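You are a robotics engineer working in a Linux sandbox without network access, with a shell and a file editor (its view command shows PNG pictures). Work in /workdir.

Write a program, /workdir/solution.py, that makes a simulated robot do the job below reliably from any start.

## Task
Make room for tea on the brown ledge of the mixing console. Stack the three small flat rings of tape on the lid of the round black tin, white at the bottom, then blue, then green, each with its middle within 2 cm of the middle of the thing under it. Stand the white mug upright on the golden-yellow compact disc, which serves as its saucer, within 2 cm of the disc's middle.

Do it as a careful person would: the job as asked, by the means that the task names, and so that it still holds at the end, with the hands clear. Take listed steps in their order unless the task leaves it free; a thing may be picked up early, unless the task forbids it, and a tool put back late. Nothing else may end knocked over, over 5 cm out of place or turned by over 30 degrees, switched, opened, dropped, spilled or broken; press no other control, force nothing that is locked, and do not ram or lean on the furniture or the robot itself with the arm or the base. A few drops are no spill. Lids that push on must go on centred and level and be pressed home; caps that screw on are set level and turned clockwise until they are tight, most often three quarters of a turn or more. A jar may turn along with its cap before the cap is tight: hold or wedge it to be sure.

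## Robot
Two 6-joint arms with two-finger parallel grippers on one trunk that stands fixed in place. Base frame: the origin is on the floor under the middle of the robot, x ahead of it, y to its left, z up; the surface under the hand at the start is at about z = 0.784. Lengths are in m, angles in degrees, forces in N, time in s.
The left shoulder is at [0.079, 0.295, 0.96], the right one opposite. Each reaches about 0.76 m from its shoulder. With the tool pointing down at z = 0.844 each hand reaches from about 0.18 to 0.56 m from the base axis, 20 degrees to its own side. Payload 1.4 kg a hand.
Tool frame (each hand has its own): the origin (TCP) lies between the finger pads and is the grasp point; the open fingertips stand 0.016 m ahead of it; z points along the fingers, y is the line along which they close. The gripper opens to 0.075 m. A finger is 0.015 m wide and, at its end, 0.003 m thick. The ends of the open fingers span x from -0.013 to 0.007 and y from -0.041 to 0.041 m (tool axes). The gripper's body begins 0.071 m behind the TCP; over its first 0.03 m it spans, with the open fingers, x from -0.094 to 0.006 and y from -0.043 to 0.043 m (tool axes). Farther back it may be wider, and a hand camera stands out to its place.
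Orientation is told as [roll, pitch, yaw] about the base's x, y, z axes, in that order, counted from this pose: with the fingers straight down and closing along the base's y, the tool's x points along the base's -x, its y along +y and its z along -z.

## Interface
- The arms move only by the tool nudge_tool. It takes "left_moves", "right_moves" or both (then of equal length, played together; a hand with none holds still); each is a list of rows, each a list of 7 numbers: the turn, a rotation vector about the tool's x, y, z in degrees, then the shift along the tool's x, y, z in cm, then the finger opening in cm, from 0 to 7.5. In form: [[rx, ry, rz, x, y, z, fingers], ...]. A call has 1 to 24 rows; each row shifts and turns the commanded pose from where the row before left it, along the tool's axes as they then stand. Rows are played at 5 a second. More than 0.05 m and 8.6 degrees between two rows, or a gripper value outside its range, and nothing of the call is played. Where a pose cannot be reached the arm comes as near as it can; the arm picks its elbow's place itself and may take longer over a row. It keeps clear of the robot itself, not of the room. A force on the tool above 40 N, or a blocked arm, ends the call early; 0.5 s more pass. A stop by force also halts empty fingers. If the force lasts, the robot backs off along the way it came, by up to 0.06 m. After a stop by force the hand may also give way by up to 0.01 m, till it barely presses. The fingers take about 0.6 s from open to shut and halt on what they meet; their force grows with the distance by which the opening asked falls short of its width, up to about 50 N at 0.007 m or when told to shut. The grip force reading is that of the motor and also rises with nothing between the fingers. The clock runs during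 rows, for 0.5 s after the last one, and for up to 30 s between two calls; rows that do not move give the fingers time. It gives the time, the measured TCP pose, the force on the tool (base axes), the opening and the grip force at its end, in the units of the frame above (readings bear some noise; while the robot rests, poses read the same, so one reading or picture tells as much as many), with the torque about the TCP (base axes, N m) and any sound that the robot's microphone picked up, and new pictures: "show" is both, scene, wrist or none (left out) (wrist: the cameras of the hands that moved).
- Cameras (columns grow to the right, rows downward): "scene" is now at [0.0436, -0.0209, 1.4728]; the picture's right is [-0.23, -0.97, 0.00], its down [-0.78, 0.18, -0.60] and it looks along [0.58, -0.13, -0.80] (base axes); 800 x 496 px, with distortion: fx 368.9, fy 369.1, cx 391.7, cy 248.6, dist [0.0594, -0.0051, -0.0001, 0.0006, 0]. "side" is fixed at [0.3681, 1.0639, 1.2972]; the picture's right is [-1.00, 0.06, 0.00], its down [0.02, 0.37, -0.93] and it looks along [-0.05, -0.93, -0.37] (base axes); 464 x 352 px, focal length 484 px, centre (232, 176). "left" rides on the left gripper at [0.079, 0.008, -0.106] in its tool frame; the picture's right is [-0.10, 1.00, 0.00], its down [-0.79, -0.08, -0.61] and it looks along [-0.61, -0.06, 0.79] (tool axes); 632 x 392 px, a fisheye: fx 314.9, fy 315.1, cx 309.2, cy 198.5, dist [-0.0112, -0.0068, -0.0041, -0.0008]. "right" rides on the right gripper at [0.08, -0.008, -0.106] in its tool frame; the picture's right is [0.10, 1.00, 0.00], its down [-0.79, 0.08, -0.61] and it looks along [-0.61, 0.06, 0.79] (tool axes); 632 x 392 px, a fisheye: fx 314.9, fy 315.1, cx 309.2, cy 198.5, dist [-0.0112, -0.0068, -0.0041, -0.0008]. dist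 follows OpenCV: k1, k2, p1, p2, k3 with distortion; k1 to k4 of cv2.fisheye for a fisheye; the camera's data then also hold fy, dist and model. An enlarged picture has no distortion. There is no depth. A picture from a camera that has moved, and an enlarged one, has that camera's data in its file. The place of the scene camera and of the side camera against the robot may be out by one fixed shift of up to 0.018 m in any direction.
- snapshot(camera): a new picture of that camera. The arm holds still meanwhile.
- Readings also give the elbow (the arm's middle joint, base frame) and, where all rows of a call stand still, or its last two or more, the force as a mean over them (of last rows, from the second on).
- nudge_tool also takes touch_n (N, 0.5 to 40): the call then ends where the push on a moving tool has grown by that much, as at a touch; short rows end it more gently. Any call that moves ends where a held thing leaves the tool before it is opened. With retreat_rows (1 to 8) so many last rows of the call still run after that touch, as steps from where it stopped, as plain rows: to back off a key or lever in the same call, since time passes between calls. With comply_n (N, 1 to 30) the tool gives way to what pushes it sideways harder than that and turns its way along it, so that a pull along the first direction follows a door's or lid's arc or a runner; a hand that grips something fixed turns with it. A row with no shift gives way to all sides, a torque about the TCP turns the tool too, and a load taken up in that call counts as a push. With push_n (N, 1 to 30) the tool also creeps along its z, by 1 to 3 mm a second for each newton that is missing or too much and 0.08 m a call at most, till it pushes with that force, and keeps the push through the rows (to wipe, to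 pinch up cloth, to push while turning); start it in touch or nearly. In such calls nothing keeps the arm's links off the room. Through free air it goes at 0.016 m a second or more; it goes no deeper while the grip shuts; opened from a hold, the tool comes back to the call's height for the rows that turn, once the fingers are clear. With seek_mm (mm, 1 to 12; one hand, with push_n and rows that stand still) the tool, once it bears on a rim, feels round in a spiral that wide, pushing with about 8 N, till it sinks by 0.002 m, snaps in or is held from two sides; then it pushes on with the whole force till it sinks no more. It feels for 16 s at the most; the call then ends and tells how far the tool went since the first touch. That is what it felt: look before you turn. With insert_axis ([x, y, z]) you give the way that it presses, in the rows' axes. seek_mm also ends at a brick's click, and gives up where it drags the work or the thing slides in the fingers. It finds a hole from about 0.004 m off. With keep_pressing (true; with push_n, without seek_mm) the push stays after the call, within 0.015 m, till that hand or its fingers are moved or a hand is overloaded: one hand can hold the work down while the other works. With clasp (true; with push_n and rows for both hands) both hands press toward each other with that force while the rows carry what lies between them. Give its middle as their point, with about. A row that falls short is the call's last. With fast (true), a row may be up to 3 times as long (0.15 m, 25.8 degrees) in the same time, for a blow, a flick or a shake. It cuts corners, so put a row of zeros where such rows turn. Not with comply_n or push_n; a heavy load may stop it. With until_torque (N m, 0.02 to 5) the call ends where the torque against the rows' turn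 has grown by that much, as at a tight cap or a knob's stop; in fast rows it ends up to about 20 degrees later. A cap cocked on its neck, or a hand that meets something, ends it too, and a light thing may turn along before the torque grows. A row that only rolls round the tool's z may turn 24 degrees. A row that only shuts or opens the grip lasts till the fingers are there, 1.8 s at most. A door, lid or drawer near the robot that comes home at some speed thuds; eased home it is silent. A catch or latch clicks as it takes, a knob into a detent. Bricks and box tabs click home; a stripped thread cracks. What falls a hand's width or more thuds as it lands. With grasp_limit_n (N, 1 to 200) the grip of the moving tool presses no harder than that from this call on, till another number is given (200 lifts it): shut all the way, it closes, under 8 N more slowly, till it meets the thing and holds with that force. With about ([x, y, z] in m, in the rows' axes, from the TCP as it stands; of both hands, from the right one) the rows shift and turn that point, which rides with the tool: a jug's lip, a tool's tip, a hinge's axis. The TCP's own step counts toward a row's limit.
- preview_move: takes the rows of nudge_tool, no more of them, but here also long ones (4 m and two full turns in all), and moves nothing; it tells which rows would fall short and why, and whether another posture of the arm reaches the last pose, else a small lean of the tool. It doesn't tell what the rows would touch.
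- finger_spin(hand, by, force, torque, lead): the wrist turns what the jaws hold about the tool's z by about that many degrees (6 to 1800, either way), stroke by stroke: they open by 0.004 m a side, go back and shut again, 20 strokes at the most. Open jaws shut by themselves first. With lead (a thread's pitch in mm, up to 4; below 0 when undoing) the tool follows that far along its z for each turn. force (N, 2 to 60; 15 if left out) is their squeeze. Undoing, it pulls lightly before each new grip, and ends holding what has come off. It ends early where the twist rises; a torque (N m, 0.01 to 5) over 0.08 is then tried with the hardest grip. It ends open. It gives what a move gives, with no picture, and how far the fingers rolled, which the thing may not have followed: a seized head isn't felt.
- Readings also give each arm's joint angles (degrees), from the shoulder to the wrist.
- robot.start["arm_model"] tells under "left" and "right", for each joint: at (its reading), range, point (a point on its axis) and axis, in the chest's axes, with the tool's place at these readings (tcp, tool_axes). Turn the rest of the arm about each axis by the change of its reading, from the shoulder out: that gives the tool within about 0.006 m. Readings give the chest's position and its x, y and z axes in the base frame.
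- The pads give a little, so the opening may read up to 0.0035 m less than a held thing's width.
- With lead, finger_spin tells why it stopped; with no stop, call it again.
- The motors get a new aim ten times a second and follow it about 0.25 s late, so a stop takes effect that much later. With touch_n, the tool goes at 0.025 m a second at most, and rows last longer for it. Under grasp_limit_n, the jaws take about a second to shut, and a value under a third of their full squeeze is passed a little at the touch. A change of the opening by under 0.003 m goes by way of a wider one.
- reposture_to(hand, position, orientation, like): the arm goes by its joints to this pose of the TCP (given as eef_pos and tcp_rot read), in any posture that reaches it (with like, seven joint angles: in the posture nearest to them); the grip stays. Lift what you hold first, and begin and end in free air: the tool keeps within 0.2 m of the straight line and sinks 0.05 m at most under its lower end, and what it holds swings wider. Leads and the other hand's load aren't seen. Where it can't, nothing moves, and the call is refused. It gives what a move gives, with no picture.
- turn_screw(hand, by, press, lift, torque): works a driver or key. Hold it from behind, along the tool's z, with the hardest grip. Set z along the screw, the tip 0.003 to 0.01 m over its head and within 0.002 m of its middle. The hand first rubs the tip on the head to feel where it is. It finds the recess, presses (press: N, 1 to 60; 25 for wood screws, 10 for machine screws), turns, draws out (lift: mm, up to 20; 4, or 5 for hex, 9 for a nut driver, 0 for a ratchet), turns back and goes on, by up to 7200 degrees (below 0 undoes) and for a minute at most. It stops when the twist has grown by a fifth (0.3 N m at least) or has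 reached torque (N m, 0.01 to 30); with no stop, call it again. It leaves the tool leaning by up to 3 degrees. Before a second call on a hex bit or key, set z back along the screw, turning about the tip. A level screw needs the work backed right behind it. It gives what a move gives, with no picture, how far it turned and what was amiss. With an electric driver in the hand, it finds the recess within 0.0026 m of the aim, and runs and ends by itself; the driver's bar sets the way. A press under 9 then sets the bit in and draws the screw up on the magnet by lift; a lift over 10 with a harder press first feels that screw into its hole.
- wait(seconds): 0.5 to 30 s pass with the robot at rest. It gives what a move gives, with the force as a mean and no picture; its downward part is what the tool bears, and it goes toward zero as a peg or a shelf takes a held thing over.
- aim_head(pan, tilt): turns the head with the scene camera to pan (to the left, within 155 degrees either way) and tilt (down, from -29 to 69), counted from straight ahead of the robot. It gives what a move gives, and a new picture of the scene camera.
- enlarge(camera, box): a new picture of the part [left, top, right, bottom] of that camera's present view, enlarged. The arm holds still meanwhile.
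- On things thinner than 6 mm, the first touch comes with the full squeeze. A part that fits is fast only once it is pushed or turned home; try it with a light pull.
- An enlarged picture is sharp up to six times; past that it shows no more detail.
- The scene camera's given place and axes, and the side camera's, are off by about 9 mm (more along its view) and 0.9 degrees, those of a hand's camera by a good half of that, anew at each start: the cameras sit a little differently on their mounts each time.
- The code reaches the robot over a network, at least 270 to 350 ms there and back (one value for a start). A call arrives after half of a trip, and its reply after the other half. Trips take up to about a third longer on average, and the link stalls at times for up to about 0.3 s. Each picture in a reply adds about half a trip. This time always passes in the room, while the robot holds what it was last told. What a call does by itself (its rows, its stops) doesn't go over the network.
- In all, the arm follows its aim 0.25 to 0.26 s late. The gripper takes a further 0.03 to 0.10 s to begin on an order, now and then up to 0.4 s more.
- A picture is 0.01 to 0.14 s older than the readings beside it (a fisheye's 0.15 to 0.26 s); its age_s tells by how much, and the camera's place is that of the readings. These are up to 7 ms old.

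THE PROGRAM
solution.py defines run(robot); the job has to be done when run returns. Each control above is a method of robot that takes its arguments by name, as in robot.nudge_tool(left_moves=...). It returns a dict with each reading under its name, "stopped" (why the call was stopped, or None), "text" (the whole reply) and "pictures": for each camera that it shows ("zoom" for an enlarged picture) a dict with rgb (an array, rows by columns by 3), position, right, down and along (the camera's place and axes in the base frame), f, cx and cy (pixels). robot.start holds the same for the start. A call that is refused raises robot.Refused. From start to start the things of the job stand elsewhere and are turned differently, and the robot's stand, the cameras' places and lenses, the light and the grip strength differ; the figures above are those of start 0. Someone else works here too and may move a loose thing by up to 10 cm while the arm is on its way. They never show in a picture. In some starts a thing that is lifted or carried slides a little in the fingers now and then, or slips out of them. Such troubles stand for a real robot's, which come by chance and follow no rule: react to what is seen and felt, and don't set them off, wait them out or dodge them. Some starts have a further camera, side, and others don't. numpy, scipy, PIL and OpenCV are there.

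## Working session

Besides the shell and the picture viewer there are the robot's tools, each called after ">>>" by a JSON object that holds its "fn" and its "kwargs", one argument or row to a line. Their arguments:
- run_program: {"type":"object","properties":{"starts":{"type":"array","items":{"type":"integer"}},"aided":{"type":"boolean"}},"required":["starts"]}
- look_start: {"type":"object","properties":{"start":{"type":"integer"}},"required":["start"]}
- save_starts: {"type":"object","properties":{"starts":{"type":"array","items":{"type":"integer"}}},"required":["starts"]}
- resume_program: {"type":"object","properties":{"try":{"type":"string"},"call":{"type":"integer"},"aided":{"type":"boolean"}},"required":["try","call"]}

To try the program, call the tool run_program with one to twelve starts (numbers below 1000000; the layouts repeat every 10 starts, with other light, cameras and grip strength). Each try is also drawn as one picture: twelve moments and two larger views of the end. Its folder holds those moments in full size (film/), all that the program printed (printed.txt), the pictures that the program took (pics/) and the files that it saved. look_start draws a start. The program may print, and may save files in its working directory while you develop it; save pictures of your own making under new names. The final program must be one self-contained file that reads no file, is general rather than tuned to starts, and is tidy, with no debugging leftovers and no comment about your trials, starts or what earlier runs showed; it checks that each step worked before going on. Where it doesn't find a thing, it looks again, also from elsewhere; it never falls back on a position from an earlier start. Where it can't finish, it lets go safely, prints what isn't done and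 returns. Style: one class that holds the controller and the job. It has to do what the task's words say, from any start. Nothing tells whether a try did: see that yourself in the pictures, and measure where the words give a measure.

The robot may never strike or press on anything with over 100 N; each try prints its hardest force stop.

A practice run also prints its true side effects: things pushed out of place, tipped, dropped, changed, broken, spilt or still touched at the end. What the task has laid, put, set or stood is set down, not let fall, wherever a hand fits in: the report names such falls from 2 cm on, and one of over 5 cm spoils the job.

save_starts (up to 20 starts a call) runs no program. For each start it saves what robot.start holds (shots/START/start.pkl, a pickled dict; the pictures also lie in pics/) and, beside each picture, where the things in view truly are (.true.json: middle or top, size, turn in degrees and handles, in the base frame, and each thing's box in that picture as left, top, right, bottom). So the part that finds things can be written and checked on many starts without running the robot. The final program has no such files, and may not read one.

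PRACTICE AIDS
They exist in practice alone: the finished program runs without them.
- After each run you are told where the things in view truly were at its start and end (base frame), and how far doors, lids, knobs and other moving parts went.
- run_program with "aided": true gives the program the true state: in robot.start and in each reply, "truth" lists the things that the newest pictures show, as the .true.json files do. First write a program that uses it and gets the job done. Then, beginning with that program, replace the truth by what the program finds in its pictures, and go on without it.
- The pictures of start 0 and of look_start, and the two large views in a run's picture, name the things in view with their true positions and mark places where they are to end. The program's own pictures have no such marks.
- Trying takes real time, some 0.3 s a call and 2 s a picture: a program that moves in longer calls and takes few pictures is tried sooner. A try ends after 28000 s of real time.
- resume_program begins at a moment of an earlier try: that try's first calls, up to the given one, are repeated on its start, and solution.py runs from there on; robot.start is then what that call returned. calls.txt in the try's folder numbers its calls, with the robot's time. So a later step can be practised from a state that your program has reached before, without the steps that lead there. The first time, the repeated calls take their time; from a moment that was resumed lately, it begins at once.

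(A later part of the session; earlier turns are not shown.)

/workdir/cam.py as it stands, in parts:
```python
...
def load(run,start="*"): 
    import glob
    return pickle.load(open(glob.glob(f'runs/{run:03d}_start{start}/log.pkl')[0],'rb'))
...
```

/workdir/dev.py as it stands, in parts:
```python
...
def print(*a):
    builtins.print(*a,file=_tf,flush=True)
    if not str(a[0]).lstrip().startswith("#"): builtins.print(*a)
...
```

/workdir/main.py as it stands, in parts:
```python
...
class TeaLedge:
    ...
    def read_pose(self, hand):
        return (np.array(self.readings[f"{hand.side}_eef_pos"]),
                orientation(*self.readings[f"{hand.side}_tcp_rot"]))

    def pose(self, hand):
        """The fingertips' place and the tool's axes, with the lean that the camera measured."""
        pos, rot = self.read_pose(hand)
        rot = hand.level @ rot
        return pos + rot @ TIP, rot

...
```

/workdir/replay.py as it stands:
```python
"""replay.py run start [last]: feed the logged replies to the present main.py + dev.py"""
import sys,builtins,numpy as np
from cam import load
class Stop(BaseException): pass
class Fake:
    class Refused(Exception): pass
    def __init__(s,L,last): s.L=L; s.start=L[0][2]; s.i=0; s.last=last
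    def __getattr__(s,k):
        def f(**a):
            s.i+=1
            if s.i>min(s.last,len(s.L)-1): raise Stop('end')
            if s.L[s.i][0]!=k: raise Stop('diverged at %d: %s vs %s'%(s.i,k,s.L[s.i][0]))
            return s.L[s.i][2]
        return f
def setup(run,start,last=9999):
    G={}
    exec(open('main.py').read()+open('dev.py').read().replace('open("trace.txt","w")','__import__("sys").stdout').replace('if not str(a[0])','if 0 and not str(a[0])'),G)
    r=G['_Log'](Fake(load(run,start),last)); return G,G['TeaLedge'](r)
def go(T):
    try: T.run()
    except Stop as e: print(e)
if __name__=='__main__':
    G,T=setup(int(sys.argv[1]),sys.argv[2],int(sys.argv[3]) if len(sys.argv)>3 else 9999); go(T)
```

```bash
cd /workdir && cat > lag.py <<'E'
import sys,numpy as np
from replay import *
run=int(sys.argv[1])
for start in sys.argv[2:]:
    G,T=setup(run,start); C=G['TeaLedge']; G['print']=lambda *a:None
    om=C.move; ol=C.lower
    def lower(s,h,tip,rot,touch):
        s._l=['%s %-5s h0 %4.1f/%4.1f'%(h.side[0],h.load.name if h.load else '-' if touch else 'm',(s.pose(h)[0][2]-tip[2])*1e3,(s.read_pose(h)[0][2]-h.aim_pos[2])*1e3)]; s._t=tip
        try: ol(s,h,tip,rot,touch)
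        finally: print(start,' | '.join(s._l)); s._l=None
    def move(s,h,*a,**k):
        om(s,h,*a,**k)
        if getattr(s,'_l',None): s._l.append('%4.1f/%4.1f F%4.1f'%((s.pose(h)[0][2]-s._t[2])*1e3,(s.read_pose(h)[0][2]-h.aim_pos[2])*1e3,s.readings[h.side+'_ft_force'][2]))
    C.move=move;C.lower=lower; go(T)
E
export OMP_NUM_THREADS=1; (python3 lag.py 7 10 15 > /tmp/a.txt &  python3 lag.py 7 3 17 > /tmp/b.txt; wait); cat /tmp/a.txt /tmp/b.txt
```

```text
10 l -     h0 32.6/ 1.6 | 21.4/ 5.4 F 2.0 |  7.3/ 5.7 F 1.4 | -0.7/10.1 F 5.5 |  0.3/ 1.0 F 0.3
10 l white h0 20.7/ 1.5 | 19.6/ 3.6 F 0.9 |  9.4/ 6.0 F 1.7 |  0.7/11.7 F 5.6 |  1.5/ 0.8 F-0.7
10 l -     h0 30.8/-0.2 | 19.7/ 3.7 F 2.2 |  6.9/ 3.6 F 2.5 | -0.1/ 8.4 F 8.8 |  0.6/ 0.7 F-0.7
10 l blue  h0 21.4/ 2.2 | 20.3/ 4.3 F 1.7 |  9.1/ 6.4 F 1.9 |  0.9/12.3 F 4.9 |  1.8/ 0.9 F-0.4
10 l -     h0 32.0/ 2.1 | 22.8/ 6.7 F 1.3 |  8.2/ 7.9 F 2.3 |  0.2/13.1 F 6.1 |  1.1/ 0.9 F-1.3
10 l green h0 23.9/ 4.1 | 21.2/ 5.2 F 1.5 |  8.2/ 6.4 F 1.8 |  0.4/11.9 F 4.5 |  1.1/ 0.7 F-1.0
10 r m     h0 47.9/ 4.8 | 38.6/ 8.5 F 1.0 | 11.6/ 5.5 F 2.0 |  1.7/ 7.2 F 1.9
10 r mug   h0 12.5/-9.5 |  3.0/-3.9 F-0.8 |  1.6/ 2.6 F 2.5 |  1.8/ 0.2 F-0.1
10 r mug   h0 11.9/-9.0 |  2.9/-4.0 F-0.8 |  1.9/ 2.8 F 1.1 |  2.1/ 0.2 F-1.3
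10 r mug   h0 13.8/-6.0 | 10.9/ 3.9 F 3.1 |  7.8/16.5 F 9.7 |  7.4/19.1 F11.5 |  7.3/22.0 F13.8 |  9.6/ 2.3 F-0.9
10 r mug   h0 13.5/-5.8 | 11.9/ 4.9 F 3.0 | 10.3/20.2 F15.4 | 10.0/22.9 F17.9 |  9.8/25.6 F16.9 | 11.9/ 2.1 F-0.3
10 r mug   h0 18.2/-3.0 | 16.7/ 9.8 F 8.3
10 r mug   h0 -1.4/-21.3 | -3.2/ 1.8 F13.5 | -3.3/ 4.7 F14.6 | -3.0/ 0.3 F11.6
10 r m     h0 50.8/ 8.6 | 42.7/12.7 F 2.1 | 19.4/13.4 F 0.9 |  0.7/14.1 F 2.5
10 r mug   h0 17.2/-5.1 |  5.0/-1.9 F-2.7 |  1.3/ 4.3 F 0.9 |  1.6/ 0.3 F-2.0
10 r mug   h0  8.2/-9.7 |  1.7/ 6.7 F 1.7 |  2.1/ 0.4 F-1.6
10 r mug   h0  8.7/-9.8 |  2.0/ 7.0 F 1.3 |  2.5/ 0.5 F-2.5
10 r mug   h0 17.9/-2.1 |  9.5/ 2.5 F 0.5 |  1.8/ 9.3 F 1.0 |  3.1/ 1.3 F-2.5
10 r m     h0 52.5/10.0 | 42.5/12.5 F 1.4 | 19.7/13.7 F 1.0 |  0.8/14.4 F 1.5
10 r mug   h0 16.6/-1.9 |  7.9/ 0.9 F-2.1 |  1.1/ 7.0 F 1.2 |  1.8/ 0.7 F-3.4
10 r mug   h0 12.2/-6.3 |  7.4/ 0.5 F-0.5 |  1.5/ 7.0 F 2.9 |  2.2/ 0.7 F-3.0
10 r mug   h0 11.8/-6.2 |  9.4/ 2.4 F-1.8 |  2.0/ 9.4 F 2.0 |  2.7/ 0.7 F-3.5
15 l -     h0 32.3/ 2.0 | 22.1/ 6.1 F 0.8 |  7.8/ 6.9 F 1.4 | -0.1/11.7 F 4.2 |  0.7/ 0.8 F-1.1
15 l white h0 23.3/ 3.7 | 22.5/ 6.5 F 2.2 |  7.5/ 7.1 F 1.8 |  1.1/13.2 F 4.6 |  1.5/ 0.4 F-0.2
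15 l -     h0 31.5/ 1.7 | 21.2/ 5.2 F 1.5 |  7.6/ 5.8 F 1.3 | -0.0/10.8 F 8.2 |  1.1/ 1.1 F-3.4
15 l blue  h0 19.6/-0.3 | 18.6/ 2.6 F 0.4 | 10.7/ 6.3 F 1.7 |  0.7/12.0 F 4.4 |  1.2/ 0.5 F-1.0
15 l -     h0 32.3/ 3.6 | 25.6/ 9.6 F 2.8 |  9.5/10.5 F 1.3 |  0.1/15.6 F 4.1 |  0.9/ 0.8 F-2.4
15 l green h0 19.8/-1.2 | 11.9/-4.1 F 0.3 | 12.3/ 1.2 F 0.7 |  1.3/ 7.4 F 1.9 |  1.4/ 0.1 F-1.2
15 r m     h0 45.1/ 2.7 | 25.9/-4.1 F 1.3 | 19.1/ 1.1 F 1.1 |  5.9/ 6.9 F 2.0
15 r mug   h0 12.4/-8.3 |  3.2/-3.8 F-1.3 |  0.7/ 1.9 F 1.5 |  0.9/ 0.2 F-0.3
3 l -     h0 31.6/ 1.0 | 22.2/ 6.2 F 2.1 |  6.8/ 6.1 F 3.3 | -0.9/10.2 F 5.1 |  0.3/ 1.2 F-1.5
3 l white h0 10.2/-7.1 |  0.5/-6.5 F 0.8 |  0.5/-1.0 F-0.7 |  0.6/ 0.1 F-0.3
3 l -     h0 28.9/ 1.5 | 20.8/ 4.8 F 1.5 |  7.1/ 4.8 F 2.0 |  0.0/ 9.8 F 5.4 |  0.9/ 0.9 F-0.2
3 l blue  h0 13.4/-5.0 |  8.6/ 1.6 F 1.4 |  0.5/ 7.1 F 2.1 |  0.6/ 0.1 F-0.2
3 l -     h0 31.4/ 2.9 | 24.5/ 8.5 F 2.2 |  7.4/ 8.4 F 1.6 |  0.8/14.2 F 3.9 |  1.8/ 1.0 F-1.9
3 l green h0  7.7/-9.7 |  0.0/ 5.0 F 2.3 |  0.2/ 0.2 F-0.4
3 r m     h0 47.1/ 4.9 | 35.9/ 5.8 F 1.7 | 16.8/ 8.6 F 1.5 | -0.1/ 8.4 F 2.5
3 r mug   h0 13.1/-8.9 |  3.8/-3.1 F-1.5 |  2.3/ 4.1 F 0.7 |  2.5/ 0.2 F-1.1
17 l -     h0 32.1/ 0.5 | 21.6/ 5.6 F 2.3 |  6.8/ 5.4 F 2.3 | -1.0/ 9.4 F 4.7 | -0.3/ 0.7 F-1.5
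17 l white h0 10.8/-7.1 |  2.8/-4.2 F 0.7 |  0.6/ 1.4 F 1.8 |  0.5/-0.1 F 1.0
17 l -     h0 29.3/ 0.2 | 21.1/ 5.1 F 2.0 |  7.1/ 5.2 F 3.1 | -1.0/ 9.3 F 6.7 |  0.2/ 1.2 F 0.4
17 l blue  h0 10.8/-7.9 |  4.5/-2.4 F 0.2 |  0.3/ 2.8 F 1.3 |  0.7/ 0.4 F-0.6
17 r -     h0 33.8/ 5.0 | 21.6/ 5.6 F 2.4 |  8.0/ 6.6 F 4.0 |  0.7/12.3 F 7.1 |  1.7/ 1.0 F 0.4
17 r green h0  9.4/-8.6 |  1.4/ 6.4 F 2.4 |  1.4/-0.0 F-0.8
17 r m     h0 45.7/ 1.6 | 35.3/ 5.3 F 2.0 | 15.4/ 6.7 F 0.8 |  0.7/ 7.5 F 2.3
17 r mug   h0 14.3/-6.5 |  5.3/-1.6 F-1.5 |  4.2/ 7.5 F 1.9 |  4.1/10.4 F 4.0 |  3.7/13.0 F 5.8 |  4.7/ 1.0 F-2.5
17 r mug   h0  8.0/-9.5 |  0.3/ 5.3 F 3.6 |  0.7/ 0.4 F 0.0
```

```bash
cd /workdir && python3 - <<'E'
from cam import load
L=load(7,'10')
for i in (141,142,149): print(i,L[i][2]['stopped'],repr(L[i][2]['text'][:700]),'\n')
print([k for k in L[142][2]])
L=load(4); print(L[12][2]['stopped'])
E
```

```text
141 None "clock: 254.7\nleft_eef_pos: [0.2108, 0.4357, 1.0368]\nleft_tcp_rot: [0.0, -10.0, 42.0]\nleft_ft_force: [-0.2, 0.0, -0.7]\nleft_ft_torque: [0.0, -0.01, 0.02]\nleft_opening: 0.0684\nleft_grasp_force: 0.0\nleft_joint angles: [-41.9, -13.0, 0.0, 102.1, 80.9, 90.1, 0.1]\nleft_elbow: [0.0311, 0.2741, 1.2169]\nright_eef_pos: [0.4054, -0.1361, 0.8798]\nright_tcp_rot: [1.4, -36.2, 15.7]\nright_ft_force: [-3.0, -1.0, 8.3]\nright_ft_torque: [-0.41, 0.6, -0.1]\nright_opening: 0.0061\nright_grasp_force: 49.9\nright_joint angles: [26.6, 7.7, 0.0, 124.9, 11.4, 95.1, 8.8]\nright_elbow: [0.11, -0.275, 1.2221]\nright joints allow a turn about the tool's z of: [110.0, -130.0]\nchest position: [0.0001, 0.0, 0.9599]\nchest axes: [" 

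142 None "clock: 257.1\nleft_eef_pos: [0.2108, 0.4357, 1.0368]\nleft_tcp_rot: [0.0, -10.0, 42.0]\nleft_ft_force: [0.3, -1.1, -0.5]\nleft_ft_torque: [0.01, 0.03, 0.0]\nleft_opening: 0.0684\nleft_grasp_force: 0.1\nleft_joint angles: [-41.9, -13.0, 0.0, 102.1, 80.9, 90.1, 0.1]\nleft_elbow: [0.0311, 0.2741, 1.2169]\nright_eef_pos: [0.4301, -0.1227, 0.8815]\nright_tcp_rot: [2.0, -42.5, 15.1]\nright_ft_force: [-4.1, -1.4, 12.4]\nright_ft_torque: [-0.56, 0.58, -0.1]\nright_opening: 0.0061\nright_grasp_force: 50.1\nright_joint angles: [27.1, 10.0, 0.0, 125.1, 2.7, 96.1, 8.9]\nright_elbow: [0.1189, -0.27, 1.2201]\nright joints allow a turn about the tool's z of: [110.0, -130.0]\nchest position: [-0.0, 0.0, 0.9599]\nchest axes: [" 

149 None "clock: 271.2\nleft_eef_pos: [0.2108, 0.4358, 1.0368]\nleft_tcp_rot: [0.0, -10.0, 42.0]\nleft_ft_force: [-0.3, -0.8, 0.6]\nleft_ft_torque: [-0.01, 0.0, 0.01]\nleft_opening: 0.0684\nleft_grasp_force: 0.1\nleft_joint angles: [-42.0, -13.0, 0.0, 102.1, 80.9, 90.1, 0.1]\nleft_elbow: [0.0311, 0.2741, 1.2169]\nright_eef_pos: [0.4417, 0.0251, 0.8551]\nright_tcp_rot: [2.0, -31.6, 31.7]\nright_ft_force: [5.8, 3.5, -1.0]\nright_ft_torque: [-0.06, -0.07, 0.0]\nright_opening: 0.0302\nright_grasp_force: 0.2\nright_joint angles: [40.6, 36.4, 0.0, 88.1, 23.9, 92.7, 7.7]\nright_elbow: [0.194, -0.1851, 1.1719]\nright joints allow a turn about the tool's z of: [110.0, -130.0]\nchest position: [0.0002, 0.0, 0.9599]\nchest axes: [" 

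['stopped', 'text', 'clock', 'left_eef_pos', 'left_tcp_rot', 'left_ft_force', 'left_ft_torque', 'left_opening', 'left_grasp_force', 'left_joint angles', 'left_elbow', 'right_eef_pos', 'right_tcp_rot', 'right_ft_force', 'right_ft_torque', 'right_opening', 'right_grasp_force', 'right_joint angles', 'right_elbow', "right joints allow a turn about the tool's z of", 'chest position', 'chest axes', 'head pan, tilt', 'truth', 'pictures']
stopped in row 6 (left hand): the force on the tool changed by as much as was asked; the commanded pose now lies on the row's line, as far along as the tool got
```

```bash
cd /workdir && ls && wc -l main.py dev.py && sed -n 1,330p main.py
```

```text
cal1.py
cal2.py
cal3.py
cal4.py
cam.py
dbg.py
dev.py
e1.py
e2.py
ed.py
explib.py
fit0.py
kin.py
lag.py
main.py
main_v1.py
main_v2.py
mont.py
ov.py
pic.py
pics
replay.py
runs
shots
showlog.py
solution.py
start0
stats.py
t_feat.py
t_plan.py
t_scan.py
tr.py
  995 main.py
   61 dev.py
 1056 total
"""Stack three tape rings on a tin, then stand a mug on a compact disc.

The head camera surveys the ledge before and after every step. Each grasp and
each setting down is guided by the hand's own camera, which fits the known
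outline of the thing to the picture and so measures both where the thing is and
how the hand truly leans. Lengths are in metres, in the robot's base frame.
"""
from types import SimpleNamespace

import cv2
import numpy as np
from scipy.ndimage import maximum_filter
from scipy.spatial.transform import Rotation

UP = np.array([0.0, 0.0, 1.0])

# The things of the job. A thing's place is the middle of its foot.
RINGS = ("white", "blue", "green")
RING_R, RING_HOLE_R, RING_H = 0.0258, 0.0128, 0.007
RADIUS = dict.fromkeys(RINGS, RING_R) | {"tin": 0.0468, "disc": 0.0597, "mug": 0.039}
HEIGHT = dict.fromkeys(RINGS, RING_H) | {"tin": 0.030, "disc": 0.001, "mug": 0.095}
MUG_WALL = 0.004
MUG_HANDLE = np.array([(0.050, 0.079), (0.060, 0.078), (0.068, 0.072), (0.072, 0.062),
                       (0.070, 0.050), (0.063, 0.040), (0.053, 0.031)])  # radius, height
MUG_OFFSET = 0.009  # axis off the disc's middle, so that mug and handle as a whole are centred too
PINCH_DEPTH = 0.026
RING_PLAY, MUG_PLAY = 0.010, 0.010  # how far off its base's middle a thing may be left

# The console, seen from the middle of its ledge: x, y, half sizes, turn, bottom, top.
LEDGE_Z = 0.786
LEDGE_HALF = np.array([0.100, 0.2885])
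FURNITURE = (
    (-0.140, 0.000, 0.035, 0.600, 0, -0.1, 0.006),    # armrest
    (0.000, 0.600, 0.100, 0.290, 0, -0.1, 0.008),     # keys and trackpad
    (0.000, -0.320, 0.300, 0.025, 0, -0.1, 0.025),    # side cheek
    (0.185, 0.278, 0.055, 0.035, 0, -0.1, 0.060),     # volume controller
    (0.430, 0.000, 0.200, 0.600, 0, -0.1, 0.070),     # equaliser
    (0.125, -0.350, 0.180, 0.125, 42, 0.140, 0.195),  # laptop on its stand
)

# The robot. Hand measures are in the tool frame, y counted from a finger's inner face.
SHOULDER = {"left": np.array([0.06, 0.30, 0.96]), "right": np.array([0.06, -0.30, 0.96])}
UPPER_ARM, FOREARM, WRIST_LINK = 0.264, 0.252, 0.074
WRIST = np.array([-0.044, 0.0, -0.1664])
TIP = np.array([0.0055, 0.0, 0.0152])  # the fingers' lowest corner when the hand leans forward
FINGER_OUTLINE = np.array([(-0.020, 0, -0.001), (-0.0055, 0, 0.0148), (0.005, 0, 0.0152),
                           (0.0058, 0.0024, 0.0152), (0.0049, 0.0077, -0.0103),
                           (0.0016, 0.0198, -0.0335)])
FINGER_SECTIONS = ((0.0152, -0.006, 0.0025), (0.002, -0.018, 0.0055), (-0.010, -0.033, 0.008),
                   (-0.022, -0.050, 0.015), (-0.034, -0.070, 0.023), (-0.043, -0.094, 0.032),
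                   (-0.060, -0.094, 0.032))  # z, front x, thickness
HAND_BOXES = (((-0.094, -0.05, -0.085), (0.006, 0.05, -0.060)),    # rail
              ((-0.094, -0.03, -0.140), (-0.014, 0.03, -0.085)),   # motor
              ((-0.150, -0.04, -0.200), (-0.014, 0.04, -0.130)),   # wrist
              ((-0.014, -0.01, -0.130), (0.070, 0.01, -0.115)),    # camera stalk
              ((0.066, -0.02, -0.135), (0.100, 0.02, -0.100)))     # camera
OPEN = {"ring": 0.068, "mug": 0.044}
RELEASE = {"ring": 0.064, "mug": 0.030}
HELD_WIDTH = {"ring": (0.035, 0.056), "mug": (0.0012, 0.020)}
GRIP_N = {"ring": 25, "mug": 60}
GRIP_PLAY = {"ring": (0.005, 0.007, 0.0035), "mug": (0.007, 0.007, 0.007)}  # ahead, aside, up
HOVER = 0.020
ATTEMPTS = 16


def turn(vector):
    """Rotation matrix of a rotation vector in radians."""
    return Rotation.from_rotvec(vector).as_matrix()


def turn_of(matrix):
    return Rotation.from_matrix(matrix).as_rotvec()


def orientation(roll, pitch, yaw):
    """The tool's axes for roll, pitch and yaw in degrees, as the robot counts them."""
    base = Rotation.from_euler("xyz", [roll, pitch, yaw], degrees=True).as_matrix()
    return base @ np.diag([-1.0, 1.0, -1.0])


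def heading(degrees):
    return np.array([np.cos(np.radians(degrees)), np.sin(np.radians(degrees)), 0.0])


def bearing(vector):
    return np.degrees(np.arctan2(vector[1], vector[0]))


def flat_distance(a, b):
    return float(np.hypot(*(a - b)[:2]))


def uprighting(axis):
    """The shortest turn that sets an axis upright, as a rotation vector."""
    normal = np.cross(axis, UP)
    return normal * np.arctan2(np.linalg.norm(normal), axis[2]) / (np.linalg.norm(normal) + 1e-12)


def circle(radius, height, count):
    """Points of a level circle about the z axis, and their tangents."""
    angle = np.linspace(0, 2 * np.pi, count, endpoint=False)
    cos, sin, zero = np.cos(angle), np.sin(angle), np.zeros(count)
    return np.c_[radius * cos, radius * sin, zero + height], np.c_[-sin, cos, zero]


def polyline(corners, counts):
    """Points along a chain of lines, and their tangents."""
    corners = np.asarray(corners, float)
    points, tangents = [], []
    for a, b, count in zip(corners, corners[1:], counts):
        points.append(a + np.outer((np.arange(count) + 0.5) / count, b - a))
        tangents.append(np.tile((b - a) / np.linalg.norm(b - a), (count, 1)))
    return np.vstack(points), np.vstack(tangents)


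def joined(parts):
    return tuple(np.vstack(column) for column in zip(*parts))


def kind_of(name):
    return "ring" if name in RINGS else name


def label(name):
    return f"{name} ring" if name in RINGS else name


def body(name):
    """Points on a round thing's two rims, from the middle of its foot."""
    return np.vstack([circle(RADIUS[name], height, 24)[0] for height in (0, HEIGHT[name])])


def handle_points(degrees, aside=0.0):
    """Points along the mug's handle when it stands at a bearing, from the middle of the mug's foot."""
    return (np.outer(MUG_HANDLE[:, 0], heading(degrees)) + np.outer(MUG_HANDLE[:, 1], UP)
            + aside * heading(degrees + 90))


class TeaLedge:
    """The controller and the job. A step that goes wrong raises RuntimeError and is tried anew."""

    def __init__(self, robot):
        self.robot = robot
        self.readings = dict(robot.start)
        self.hands = {side: self.new_hand(side) for side in SHOULDER}
        self.ledge = None       # the ledge's middle and turn
        self.head = None        # the head's pan and tilt, and its whole view from there
        self.places = {}        # where the things were last surveyed
        self.handle = 0.0       # bearing of the mug's handle
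        self.stack = []         # the rings on the tin, from the bottom up
        self.doubted = {}       # surveyed places that a hand's camera did not bear out

    # ------------------------------------------------------------------ moving

    def new_hand(self, side):
        hand = SimpleNamespace(
            side=side, opening=0.075, parked=False,
            mount=None,          # where the fingers are for the hand's camera
            level=np.eye(3),     # from the turn that the joints read to the true one
            shift=np.zeros(3),   # from the survey's places to those that the joints read
            load=None)           # the held thing: its name, and its foot and axis from the fingertips
        hand.aim_pos, hand.aim_rot = self.read_pose(hand)
        return hand

    def read_pose(self, hand):
        return (np.array(self.readings[f"{hand.side}_eef_pos"]),
                orientation(*self.readings[f"{hand.side}_tcp_rot"]))

    def pose(self, hand):
        """The fingertips' place and the tool's axes, with the lean that the camera measured."""
        pos, rot = self.read_pose(hand)
        rot = hand.level @ rot
        return pos + rot @ TIP, rot

    def play(self, hand, rows, **options):
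        reply = self.robot.nudge_tool(**{f"{hand.side}_moves": rows}, **options)
        self.readings.update(reply)
        return reply["stopped"]

    def move(self, hand, tip, rot, step=0.03, **options):
        """Take the fingertips straight to a pose, easing in and out, by about a step a row."""
        hand.parked = False
        start_pos, start_rot = hand.aim_pos, hand.aim_rot
        shift = tip - rot @ TIP - start_pos
        swing = turn_of(start_rot.T @ hand.level.T @ rot)
        count = 2 + int(np.ceil(max(np.linalg.norm(shift) / step, np.linalg.norm(swing) / np.radians(5.5))))
        marks = np.linspace(0, 1, count + 1)
        marks -= 0.4 * np.sin(2 * np.pi * marks) / (2 * np.pi)
        rows = [[*np.degrees(swing * (b - a)),
                 *((start_rot @ turn(swing * a)).T @ shift * (b - a) * 100), hand.opening * 100]
                for a, b in zip(marks, marks[1:])]
        stopped = None
        for first in range(0, count, 24):
            stopped = stopped or self.play(hand, np.array(rows[first:first + 24]).tolist(), **options)
        hand.aim_pos, hand.aim_rot = start_pos + shift, start_rot @ turn(swing)
        failed = stopped or np.linalg.norm(self.read_pose(hand)[0] - hand.aim_pos) > 0.035
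        if failed:
            hand.aim_pos, hand.aim_rot = self.read_pose(hand)
        self.check_hold(hand)
        if failed and "touch_n" not in options:
            raise RuntimeError(f"the {hand.side} hand did not get there: {stopped or 'it fell short'}")

    def set_fingers(self, hand, opening, **options):
        hand.opening = opening
        self.play(hand, [[0, 0, 0, 0, 0, 0, opening * 100]] * 3, **options)

    def check_hold(self, hand):
        if hand.load:
            low, high = HELD_WIDTH[kind_of(hand.load.name)]
            if not low <= self.readings[f"{hand.side}_opening"] <= high:
                name, hand.load = hand.load.name, None
                raise RuntimeError(f"the {label(name)} is not in the fingers")

    def lower(self, hand, tip, rot, touch):
        """Come down on a point in stages, steering out the arm's drift.

        With touch, aim a little lower till the soft arm stays behind, then take the push off again.
        """
        bias = np.zeros(3)
        for height in (0.016, 0.007) if touch else (0.030, 0.014, 0.0):
            goal = tip + height * UP
            if self.pose(hand)[0][2] > goal[2] + 0.003:
                self.move(hand, goal + bias, rot, step=0.008)
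                bias += np.clip(goal - self.pose(hand)[0], -0.008, 0.008)
        if touch:
            for depth in (0.005, 0.008, 0.011):
                self.move(hand, tip + bias - depth * UP, rot, step=0.004)
                above = self.pose(hand)[0][2] - tip[2]
                if above < 0.0025 and above + depth > 0.0035:
                    break
            self.move(hand, np.r_[(tip + bias)[:2], self.pose(hand)[0][2]], rot)

    def rise(self, hand, height):
        tip = self.pose(hand)[0]
        if tip[2] < height:
            self.move(hand, np.r_[tip[:2], height], hand.level @ hand.aim_rot, step=0.012)

    def gate(self, hand, point):
        """A high pose near the robot, on the way between the park and a point."""
        yaw = bearing(point - SHOULDER[hand.side])
        yaw = max(yaw, 15) if hand.side == "right" else yaw
        return SHOULDER[hand.side] + 0.24 * heading(yaw) + 0.06 * UP, orientation(0, -15, yaw)

    def park(self, hand):
        """Draw the empty hand up, back and aside, out of the head camera's view."""
        if hand.parked:
            return
        tip = self.pose(hand)[0]
        self.rise(hand, min(tip[2] + 0.04, LEDGE_Z + 0.125))
        tip, rot = self.pose(hand)
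        if tip[2] < LEDGE_Z + 0.115:
            back = tip - rot[:, 2] * (LEDGE_Z + 0.135 - tip[2]) / -rot[2, 2]
            self.move(hand, back, hand.level @ hand.aim_rot)
        hand.level = np.eye(3)
        hand.opening = OPEN["ring"]
        if tip[2] < 1.0 and (hand.side == "right" or tip[2] < 0.93):
            self.move(hand, *self.gate(hand, tip))
        yaw = 42 if hand.side == "left" else -42
        self.move(hand, SHOULDER[hand.side] + 0.20 * heading(yaw) + 0.06 * UP, orientation(0, -10, yaw))
        hand.parked = True

    # ---------------------------------------------------------------- pictures

    @staticmethod
    def new_view(picture):
        return SimpleNamespace(
            pos=np.array(picture["position"]), model=picture.get("model"), dist=picture.get("dist"),
            axes=np.array([picture["right"], picture["down"], picture["along"]]),
            focal=np.array([picture["f"], picture.get("fy", picture["f"])]),
            centre=np.array([picture["cx"], picture["cy"]]),
            image=np.log(picture["rgb"].astype(np.float32) + 15),
            free=np.ones(picture["rgb"].shape[:2], np.uint8), tensors={})

    def picture(self, camera, box=None):
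        if box is None:
            return self.new_view(self.robot.snapshot(camera=camera)["pictures"][camera])
        reply = self.robot.enlarge(camera=camera, box=[int(edge) for edge in box])
        return self.new_view(reply["pictures"]["zoom"])

    def hand_view(self, hand, box=None):
        """A picture of the hand's camera, placed by the fingers it shows, with those masked."""
        view = self.picture(hand.side, box)
        pos, rot = self.read_pose(hand)
        view.pos, view.axes = rot.T @ (view.pos - pos), view.axes @ rot
        opening = self.readings[f"{hand.side}_opening"]
        if hand.mount is None:
            hand.mount = self.find_mount(view, opening)
        shift, swing = hand.mount
        view.pos, view.axes = swing.T @ (view.pos - shift), view.axes @ swing
        for part in self.hand_parts(opening)[:-len(HAND_BOXES) + 1]:
            self.hide(view, part)
        rot = hand.level @ rot
        view.pos, view.axes = pos + rot @ view.pos, view.axes @ rot.T
        return view

    def find_mount(self, view, opening):
        """Where the fingers truly are for this camera: a shift and a turn in the tool frame."""
        outline = joined(polyline((FINGER_OUTLINE + [0, opening / 2, 0]) * [1, side, 1], (8, 5, 2, 10, 10))
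                         for side in (1, -1))
        across, along = np.arange(-0.016, 0.0161, 0.001), np.arange(-0.021, 0.0211, 0.003)
        shifts = np.stack(np.meshgrid(across, across, along), -1).reshape(-1, 3) @ view.axes
        scores = self.edge_scores(view, shifts[:, None] + outline[0], outline[1], 0.0006).mean(1)
        fit = self.refine(view, lambda eye: outline, shifts[scores.argmax()], 0.02, (0.01, 0.01, 0.01), 0.0015)
        if fit.quality < 0.3:
            raise RuntimeError("the fingers are not to be made out in the hand's camera")
        return fit.pos, fit.rot

    @staticmethod
    def project(view, points):
        x, y, z = np.moveaxis((points - view.pos) @ view.axes.T, -1, 0)
        if view.model == "fisheye":
            radius = np.hypot(x, y) + 1e-12
            angle = np.arctan2(radius, z)
            scale = angle * np.polyval([*view.dist[::-1], 1], np.minimum(angle, 1.3) ** 2) / radius
        else:
            scale = 1 / np.maximum(z, 1e-3)
            if view.model == "radial":
                square = np.minimum((x * x + y * y) * scale ** 2, 4)
                scale = scale * np.polyval([view.dist[4], view.dist[1], view.dist[0], 1], square)
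        return np.stack([x * scale, y * scale], -1) * view.focal + view.centre

    def hide(self, view, points):
        """Leave the picture of a convex body out of all later fits."""
        hull = cv2.convexHull(np.clip(self.project(view, points), -4000, 4000).astype(np.int32))
        cv2.fillConvexPoly(view.free, hull, 0)
        cv2.polylines(view.free, [hull], True, 0, int(view.focal[0] / 110) + 2)

    @staticmethod
    def lookup(view, image, pixels):
        """An image's values at pixels, and which of those are in plain view."""
```

```bash
cd /workdir && sed -n 330,660p main.py
```

```text
        """An image's values at pixels, and which of those are in plain view."""
        rows, columns = view.free.shape
        u, v = np.rint(pixels[..., 0]).astype(int), np.rint(pixels[..., 1]).astype(int)
        inside = (u > 1) & (u < columns - 2) & (v > 1) & (v < rows - 2)
        u, v = u * inside, v * inside
        return image[v, u], inside & (view.free[v, u] > 0)

    @staticmethod
    def pixels_per_metre(view, points):
        return view.focal[0] / np.linalg.norm(points.reshape(-1, 3).mean(0) - view.pos)

    def directions(self, view, points, tangents):
        pixels = self.project(view, points)
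        along = self.project(view, points + 1e-4 * tangents) - pixels
        return pixels, along / (np.linalg.norm(along, axis=-1, keepdims=True) + 1e-12)

    def edge_scores(self, view, points, tangents, blur):
        """For each outline point, how clearly an edge runs along it: up to 1, and 0 where hidden."""
        sigma = round(max(0.8, blur * self.pixels_per_metre(view, points)), 1)
        if sigma not in view.tensors:
            smooth = cv2.GaussianBlur(view.image, (0, 0), sigma)
            gx, gy = (cv2.Sobel(smooth, -1, *order, scale=sigma / 8) for order in ((1, 0), (0, 1)))
            view.tensors[sigma] = np.dstack([(a * b).sum(2) for a, b in ((gx, gx), (gx, gy), (gy, gy))])
        pixels, along = self.directions(view, points, tangents)
        tensor, seen = self.lookup(view, view.tensors[sigma], pixels)
        (xx, xy, yy), (tx, ty) = np.moveaxis(tensor, -1, 0), np.moveaxis(along, -1, 0)
        lengthwise = np.sqrt(np.abs(tx * tx * xx + 2 * tx * ty * xy + ty * ty * yy))
        crosswise = np.sqrt(np.abs(xx + yy - lengthwise ** 2))
        return seen * (crosswise - lengthwise) / (crosswise + lengthwise + 0.04)

    def nearest_edges(self, view, smooth, points, tangents, reach):
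        """The edges beside outline points: their pixels, their normals and how clear they are."""
        pixels, along = self.directions(view, points, tangents)
        normals = np.c_[-along[:, 1], along[:, 0]]
        offsets = np.arange(-np.ceil(reach) - 1, np.ceil(reach) + 1.01, 0.5)
        lines = pixels[:, None] + offsets[:, None] * normals[:, None]
        profile = sum(cv2.remap(smooth, (lines + aside * along[:, None]).astype(np.float32), None,
                                cv2.INTER_LINEAR, borderMode=cv2.BORDER_REPLICATE)
                      for aside in (-1.5, 0, 1.5)) / 3
        slope = np.linalg.norm(profile[:, 2:] - profile[:, :-2], axis=2)
        before, here, after = slope[:, :-2], slope[:, 1:-1], slope[:, 2:]
        usable = (here >= after) & (here > before) & self.lookup(view, view.free, lines[:, 2:-2])[1]
        merit = usable * here / (here + 0.06) * np.exp(-0.5 * (offsets[2:-2] / reach) ** 2)
        best = np.arange(len(points)), merit.argmax(1)
        bend = before[best] - 2 * here[best] + after[best] - 1e-9
        offset = offsets[2:-2][best[1]] + 0.25 * np.clip((before[best] - after[best]) / bend, -1, 1)
        weight = here[best] / (here[best] + 0.04) * usable[best] * self.lookup(view, view.free, pixels)[1]
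        return pixels + offset[:, None] * normals, normals, weight

    def refine(self, view, outline, start, shift_sigma, turn_sigma, reach):
        """Fit an outline's pose to the edges near it, held loosely to where it started."""
        scale = self.pixels_per_metre(view, start)
        smooth = cv2.GaussianBlur(view.image, (0, 0), max(0.7, 0.0002 * scale))
        prior = np.diag(1 / np.r_[np.ones(3) * shift_sigma, turn_sigma])
        noise = max(0.4, 0.0003 * scale)
        pos, rot = start.copy(), np.eye(3)
        for narrowing in (1, 1, 0.7, 0.7, 0.5, 0.5, 0.3, 0.3, 0.2):
            width = max(1.2, reach * narrowing * scale)
            points, tangents = (part @ rot.T for part in outline(rot.T @ (view.pos - pos)))
            edges, normals, weight = self.nearest_edges(view, smooth, pos + points, tangents, width)
            for _ in range(3):
                pixels = self.project(view, pos + points)
                nudges = [*np.eye(3), *(np.cross(axis, points) for axis in np.eye(3))]
                jacobian = np.column_stack([((self.project(view, pos + points + 1e-5 * nudge) - pixels)
                                             * normals).sum(1) / 1e-5 for nudge in nudges])
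                miss = ((edges - pixels) * normals).sum(1)
                trust = weight / noise / np.sqrt(1 + (2.5 * miss / width) ** 2) * 0.5
                change = np.linalg.lstsq(np.vstack([trust[:, None] * jacobian, prior]),
                                         np.r_[trust * miss, -prior @ np.r_[pos - start, turn_of(rot)]],
                                         rcond=None)[0]
                pos, rot, points = pos + change[:3], turn(change[3:]) @ rot, points @ turn(change[3:]).T
        points, tangents = (part @ rot.T for part in outline(rot.T @ (view.pos - pos)))
        seen = self.lookup(view, view.free, self.project(view, pos + points))[1]
        quality = self.edge_scores(view, pos + points, tangents, 0.0004).sum() / max(seen.sum(), 1)
        return SimpleNamespace(pos=pos, rot=rot, quality=quality, seen=seen.mean())

    # ---------------------------------------------------------- finding things

    @staticmethod
    def outline(name, eye, count=48):
        """The edges of a thing that show from an eye, given from the middle of its foot."""
        radius, height = RADIUS[name], HEIGHT[name]
        rim, tangents = circle(radius, height, count)
        if name == "mug":  # the near lip stands out against the inside only
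            rim[rim[:, :2] @ eye[:2] > radius ** 2, :2] *= 1 - MUG_WALL / radius
        parts = [(rim, tangents)]
        if name != "disc":
            foot, tangents = circle(radius - 0.0005 * (name == "mug"), 0.003 * (name == "mug"), count)
            near = foot[:, :2] @ eye[:2] > radius ** 2
            parts.append((foot[near], tangents[near]))
        if name in RINGS:
            floor, tangents = circle(RING_HOLE_R, 0, count // 2)
            through = np.hypot(*(floor + (eye - floor) * height / eye[2])[:, :2].T) < RING_HOLE_R - 0.0015
            parts += [circle(RING_HOLE_R, height, count // 2), (floor[through], tangents[through])]
        elif name == "disc":
            parts.append(circle(0.018, height, count // 4))
        else:
            spread = np.degrees(np.arccos(min(1.0, radius / np.hypot(*eye[:2]))))
            for side in (spread, -spread):
                edge = radius * heading(bearing(eye) + side)
                parts.append(polyline([edge + 0.1 * height * UP, edge + 0.9 * height * UP],
                                      [int(count * height * 3) + 1]))
        return joined(parts)

    def colours(self, view, name, fit):
        """The logarithm of the colours that show on a thing, and of those beside it."""
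        radius, height = RADIUS[name], HEIGHT[name]
        eye = fit.rot.T @ (view.pos - fit.pos)
        rim = circle(radius, 0, 32)[0]
        near = rim @ eye > 0
        if name in ("tin", "mug"):
            own = np.vstack([rim[rim @ eye > 0.4 * radius * np.hypot(*eye[:2])] + share * height * UP
                             for share in (0.3, 0.5, 0.7)])
        else:
            own = np.vstack([rim * share + height * UP for share in (0.65, 0.75, 0.85)])
        beside = rim * (1 + 0.008 / radius) + np.outer(~near, height * UP)
        smooth = cv2.blur(view.image, (3, 3))
        samples = (self.lookup(view, smooth, self.project(view, fit.pos + points @ fit.rot.T))
                   for points in (own, beside[near] if name == "tin" else beside))
        return [values[seen] for values, seen in samples]

    def looks_like(self, view, name, fit):
        on_it, round_it = self.colours(view, name, fit)
        if min(len(on_it), len(round_it)) < 3:
            return False
        own = np.median(on_it, 0)
        red, green, blue = own - np.median(round_it, 0)
        if name in RINGS and fit.quality < 0.6 and np.ptp(np.percentile(on_it.max(1), (15, 85))) > 0.45:
            return False
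        is_green = own[1] - max(own[0], own[2]) > 0.06 and green - red > 0.15
        is_blue = own[2] - own[0] > 0.15 and own[2] > own[1] and blue - red > 0.4
        return {"green": is_green, "blue": is_blue,
                "white": green > -0.15 and blue - red > -0.2 and not is_green and not is_blue,
                "mug": green > -0.5 and blue - red > -0.25, "tin": red < -0.2,
                "disc": own[1] - own[2] > 0.2 and green - blue > 0.1}[name]

    def candidates(self, view, name, middle, half, heights):
        """The places within a rectangle where a thing's outline matches the picture best."""
        step = 0.002 if name in RINGS else 0.003
        xs, ys = (np.arange(-size, size + step / 2, step) for size in np.ones(2) * half)
        grid = middle + np.stack(np.meshgrid(xs, ys, heights, indexing="ij"), -1)
        eye = view.pos - middle
        points, tangents = self.outline(name, np.array([max(np.hypot(*eye[:2]), 0.07), 0, eye[2]]), 20)
        scores = []
        for places in np.array_split(grid.reshape(-1, 3), 1 + grid.size // 12000):
            toward = np.arctan2(*(view.pos - places)[:, 1::-1].T)
            facing = Rotation.from_euler("z", toward).as_matrix().transpose(0, 2, 1)
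            scores.append(self.edge_scores(view, places[:, None] + points @ facing, tangents @ facing,
                                           0.65 * step).mean(1))
        scores = np.concatenate(scores).reshape(grid.shape[:3])
        peaks = (scores == maximum_filter(scores, (5, 5, 1))) & (scores > 0.1)
        return grid[peaks][np.argsort(-scores[peaks])]

    def find(self, view, name, middle, half, heights=(0.0,), lean=0.08, starts=None):
        """The pose of a thing near a place, or None where the picture does not show it there.

        Close by the place, a very clear outline counts even where glare hides the colour.
        """
        if starts is None:
            starts = self.candidates(view, name, middle, half, heights)
        best_score, best = 0.33, None
        for start in starts[:7]:
            fit = self.refine(view, lambda eye: self.outline(name, eye), start, 0.012,
                              (lean, lean, 1e-4), 0.003)
            score = fit.quality * (fit.seen > 0.25)
            if not self.looks_like(view, name, fit):
                score -= 0.2 if np.max(half) < 0.02 else 1
            if score > best_score:
                best_score, best = score, fit
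        return best

    def find_ledge(self, view):
        corners = np.array([(-1, -1, 0), (1, -1, 0), (1, 1, 0), (-1, 1, 0), (-1, -1, 0)]) * [*LEDGE_HALF, 0]
        points, tangents = polyline(corners, (20, 30, 20, 30))
        grid = np.stack(np.meshgrid(np.arange(0.3, 0.6, 0.004), np.arange(-0.22, 0.22, 0.004), [LEDGE_Z]), -1)
        grid = grid.reshape(-1, 3)
        redness = cv2.blur(2 * view.image[..., 0] - view.image[..., 2], (7, 7))
        outward = np.cross(tangents, UP) * 0.012
        best_score, best = 0.15, None
        for yaw in np.radians(np.arange(-8, 8.1, 2)):
            rot = turn(yaw * UP)
            outlines = grid[:, None] + points @ rot.T
            inner, outer = (self.lookup(view, redness, self.project(view, outlines + side * outward @ rot.T))[0]
                            for side in (-1, 1))
            scores = (self.edge_scores(view, outlines, tangents @ rot.T, 0.004)
                      + np.clip(inner - outer, -0.3, 0.3)).mean(1)
            if scores.max() > best_score:
                best_score, best = scores.max(), SimpleNamespace(pos=grid[scores.argmax()], rot=rot)
        return best

    def find_handle(self, view, pos):
        """The bearing at which the mug's handle stands out lightest from what lies beside it."""
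        bearings = np.arange(-180, 180, 5)
        points = pos + np.array([handle_points(degrees) for degrees in bearings])
        light, seen = self.lookup(view, cv2.blur(view.image[..., 2], (3, 3)), self.project(view, points))
        beside = np.maximum(np.roll(light, 5, 0), np.roll(light, -5, 0))
        return float(bearings[(np.clip(light - beside, -0.5, 0.8) * seen).sum(1).argmax()])

    @staticmethod
    def at_height(view, pos, height):
        """A place slid along its line of sight to a known height."""
        return view.pos + (pos - view.pos) * (height - view.pos[2]) / (pos[2] - view.pos[2])

    def scan(self, view, found):
        """Add the things that a picture shows to those found so far. Tall ones hide the others."""
        middle, half = self.ledge.pos, LEDGE_HALF + [0.06, 0.05]
        for name in ("mug", "tin", "disc"):
            known = name in found
            fit = self.find(view, name, *((found[name], 0.03) if known else (middle, half)), lean=0.03)
            if fit is None:
                continue
            if not known:
                found[name] = self.at_height(view, fit.pos, LEDGE_Z)
            if name == "tin":
                self.scan_lid(view, fit.pos, found)
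            if name != "disc":
                self.hide(view, fit.pos + body(name) @ fit.rot.T)
            if name == "mug":
                self.handle = self.handle if known else self.find_handle(view, fit.pos)
                self.hide(view, fit.pos + np.vstack([handle_points(self.handle, aside) + lift * UP
                                                     for aside in (-0.01, 0.01) for lift in (-0.007, 0.007)]))
        starts = self.candidates(view, RINGS[0], middle, half, (0.0,))
        for name in RINGS:
            fit = name not in found and self.find(view, name, middle, half, lean=0.03, starts=starts)
            if fit:
                found[name] = self.at_height(view, fit.pos, LEDGE_Z)

    def scan_lid(self, view, tin, found):
        """Add the rings that show on the tin's lid, from the top of the stack down."""
        for name in [ring for ring in RINGS if ring not in self.stack] + self.stack[::-1]:
            below = self.stack.index(name) if name in self.stack else len(self.stack)
            seat = tin + (HEIGHT["tin"] + below * RING_H) * UP
            fit = name not in found and self.find(view, name, seat, 0.044, lean=0.05)
            offset = fit and self.at_height(view, fit.pos, seat[2]) - tin
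            if fit and np.hypot(*offset[:2]) < RADIUS["tin"]:
                found[name] = found["tin"] + offset
                self.hide(view, fit.pos + body(name) @ fit.rot.T)

    def head_view(self, pan, tilt):
        """An enlarged picture of the ledge from the head, or None where the ledge does not show."""
        if self.head is None or self.head.aim != (pan, tilt):
            reply = self.robot.aim_head(pan=pan, tilt=tilt)
            self.readings.update(reply)
            self.head = SimpleNamespace(aim=(pan, tilt), view=self.new_view(reply["pictures"]["scene"]))
        self.ledge = self.ledge or self.find_ledge(self.head.view)
        return self.ledge and self.picture("scene", self.ledge_box(self.head.view))

    def views(self):
        """Pictures of the ledge, from ever more places for as long as more are asked for."""
        for pan, tilt in ((0, 60), (-12, 54)):
            view = self.head_view(pan, tilt)
            if view:
                yield view
        for side, across, yaw in (("left", 0.14, -50), ("right", -0.10, 50),
                                  ("left", 0.20, 0), ("right", -0.14, 20)) if self.ledge else ():
            hand = self.hands[side]
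            tip = self.ledge.pos + self.ledge.rot @ [0.0, across, 0.15]
            self.move(hand, *self.gate(hand, tip))
            self.move(hand, tip, orientation(0, -32, yaw))
            view = self.hand_view(hand)
            self.park(hand)
            yield view

    def ledge_box(self, view):
        corners = [(x, y, z) for x in (-0.17, 0.19) for y in (-0.35, 0.35) for z in (0, 0.03)]
        pixels = self.project(view, self.ledge.pos + np.array(corners) @ self.ledge.rot.T)
        return [*np.maximum(pixels.min(0), 0), *np.minimum(pixels.max(0), view.free.shape[::-1])]

    def survey(self):
        """Clear the view, then find every thing and what is stacked on the tin."""
        for hand in self.hands.values():
            self.park(hand)
        found = {}
        for view in self.views():
            self.scan(view, found)
            on_tin = [name for name in RINGS if name in found and found[name][2] > LEDGE_Z + 0.02]
            stack = [name for name in self.stack if name in on_tin or name not in found]
            stack += [name for name in on_tin if name not in stack]
            missing = [name for name in RADIUS if name not in found and name not in stack[:-1]]
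            if not missing:
                self.places, self.stack = found, stack
                return
        self.places = {}
        raise RuntimeError("not found: " + (", ".join(map(label, missing)) if self.ledge else "the ledge"))

    def sight(self, hand, name, near, half):
        """Measure a thing with the hand's camera, and from it how the hand truly leans."""
        box = (150, 0, 470, 320) if name in ("mug", "disc") else (180, 0, 440, 260)
        view = self.hand_view(hand, None if half > 0.1 else box)
        if hand.load:
            self.sight_load(hand, view)
        heights = (-0.012, 0.0, 0.012) if half > 0.02 else (0.0,)
        fit = self.find(view, name, near, half, heights, lean=0.04 if hand.load else 0.08)
        if fit is None:
            return None
        tcp = self.read_pose(hand)[0]
        hand.level = fit.rot.T @ hand.level
        return tcp + fit.rot.T @ (fit.pos - tcp)

    def as_surveyed(self, hand, name):
        """Whether the hand's camera shows the large things round a thing where they were surveyed."""
        view = self.hand_view(hand)
        shown = []
        for other in ("mug", "tin", "disc"):
            pos = self.places[other] + hand.shift
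            seen = self.lookup(view, view.free, self.project(view, pos + body(other)))[1].mean()
            if other != name and seen > 0.5 and flat_distance(self.places[other], self.places[name]) < 0.25:
                shown.append(self.find(view, other, pos, 0.012) is not None)
            if other != "disc":
                self.hide(view, pos + body(other))
        return any(shown) and all(shown)

    def sight_load(self, hand, view):
        """Measure how the held thing sits in the fingers, and mask it."""
        load = hand.load
        tip, rot = self.pose(hand)
        foot, lean = tip + rot @ load.foot, turn(-uprighting(rot @ load.axis))
        fit = self.find(view, load.name, foot, 0.012, (-0.008, 0.0), lean=0.2)
        if fit:
            foot, lean = fit.pos, fit.rot
            load.foot, load.axis = rot.T @ (foot - tip), rot.T @ lean[:, 2]
        self.hide(view, foot + body(load.name) @ lean.T)

    # ---------------------------------------------------------------- planning

    @staticmethod
    def hand_parts(opening):
        """The hand as convex bodies, each given by points on its edges, in the tool frame."""
        parts = []
        for side in (1, -1):
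            sections = [np.array([(x, side * (opening / 2 + y), z) for x in np.linspace(front, 0.0058, 5)
```

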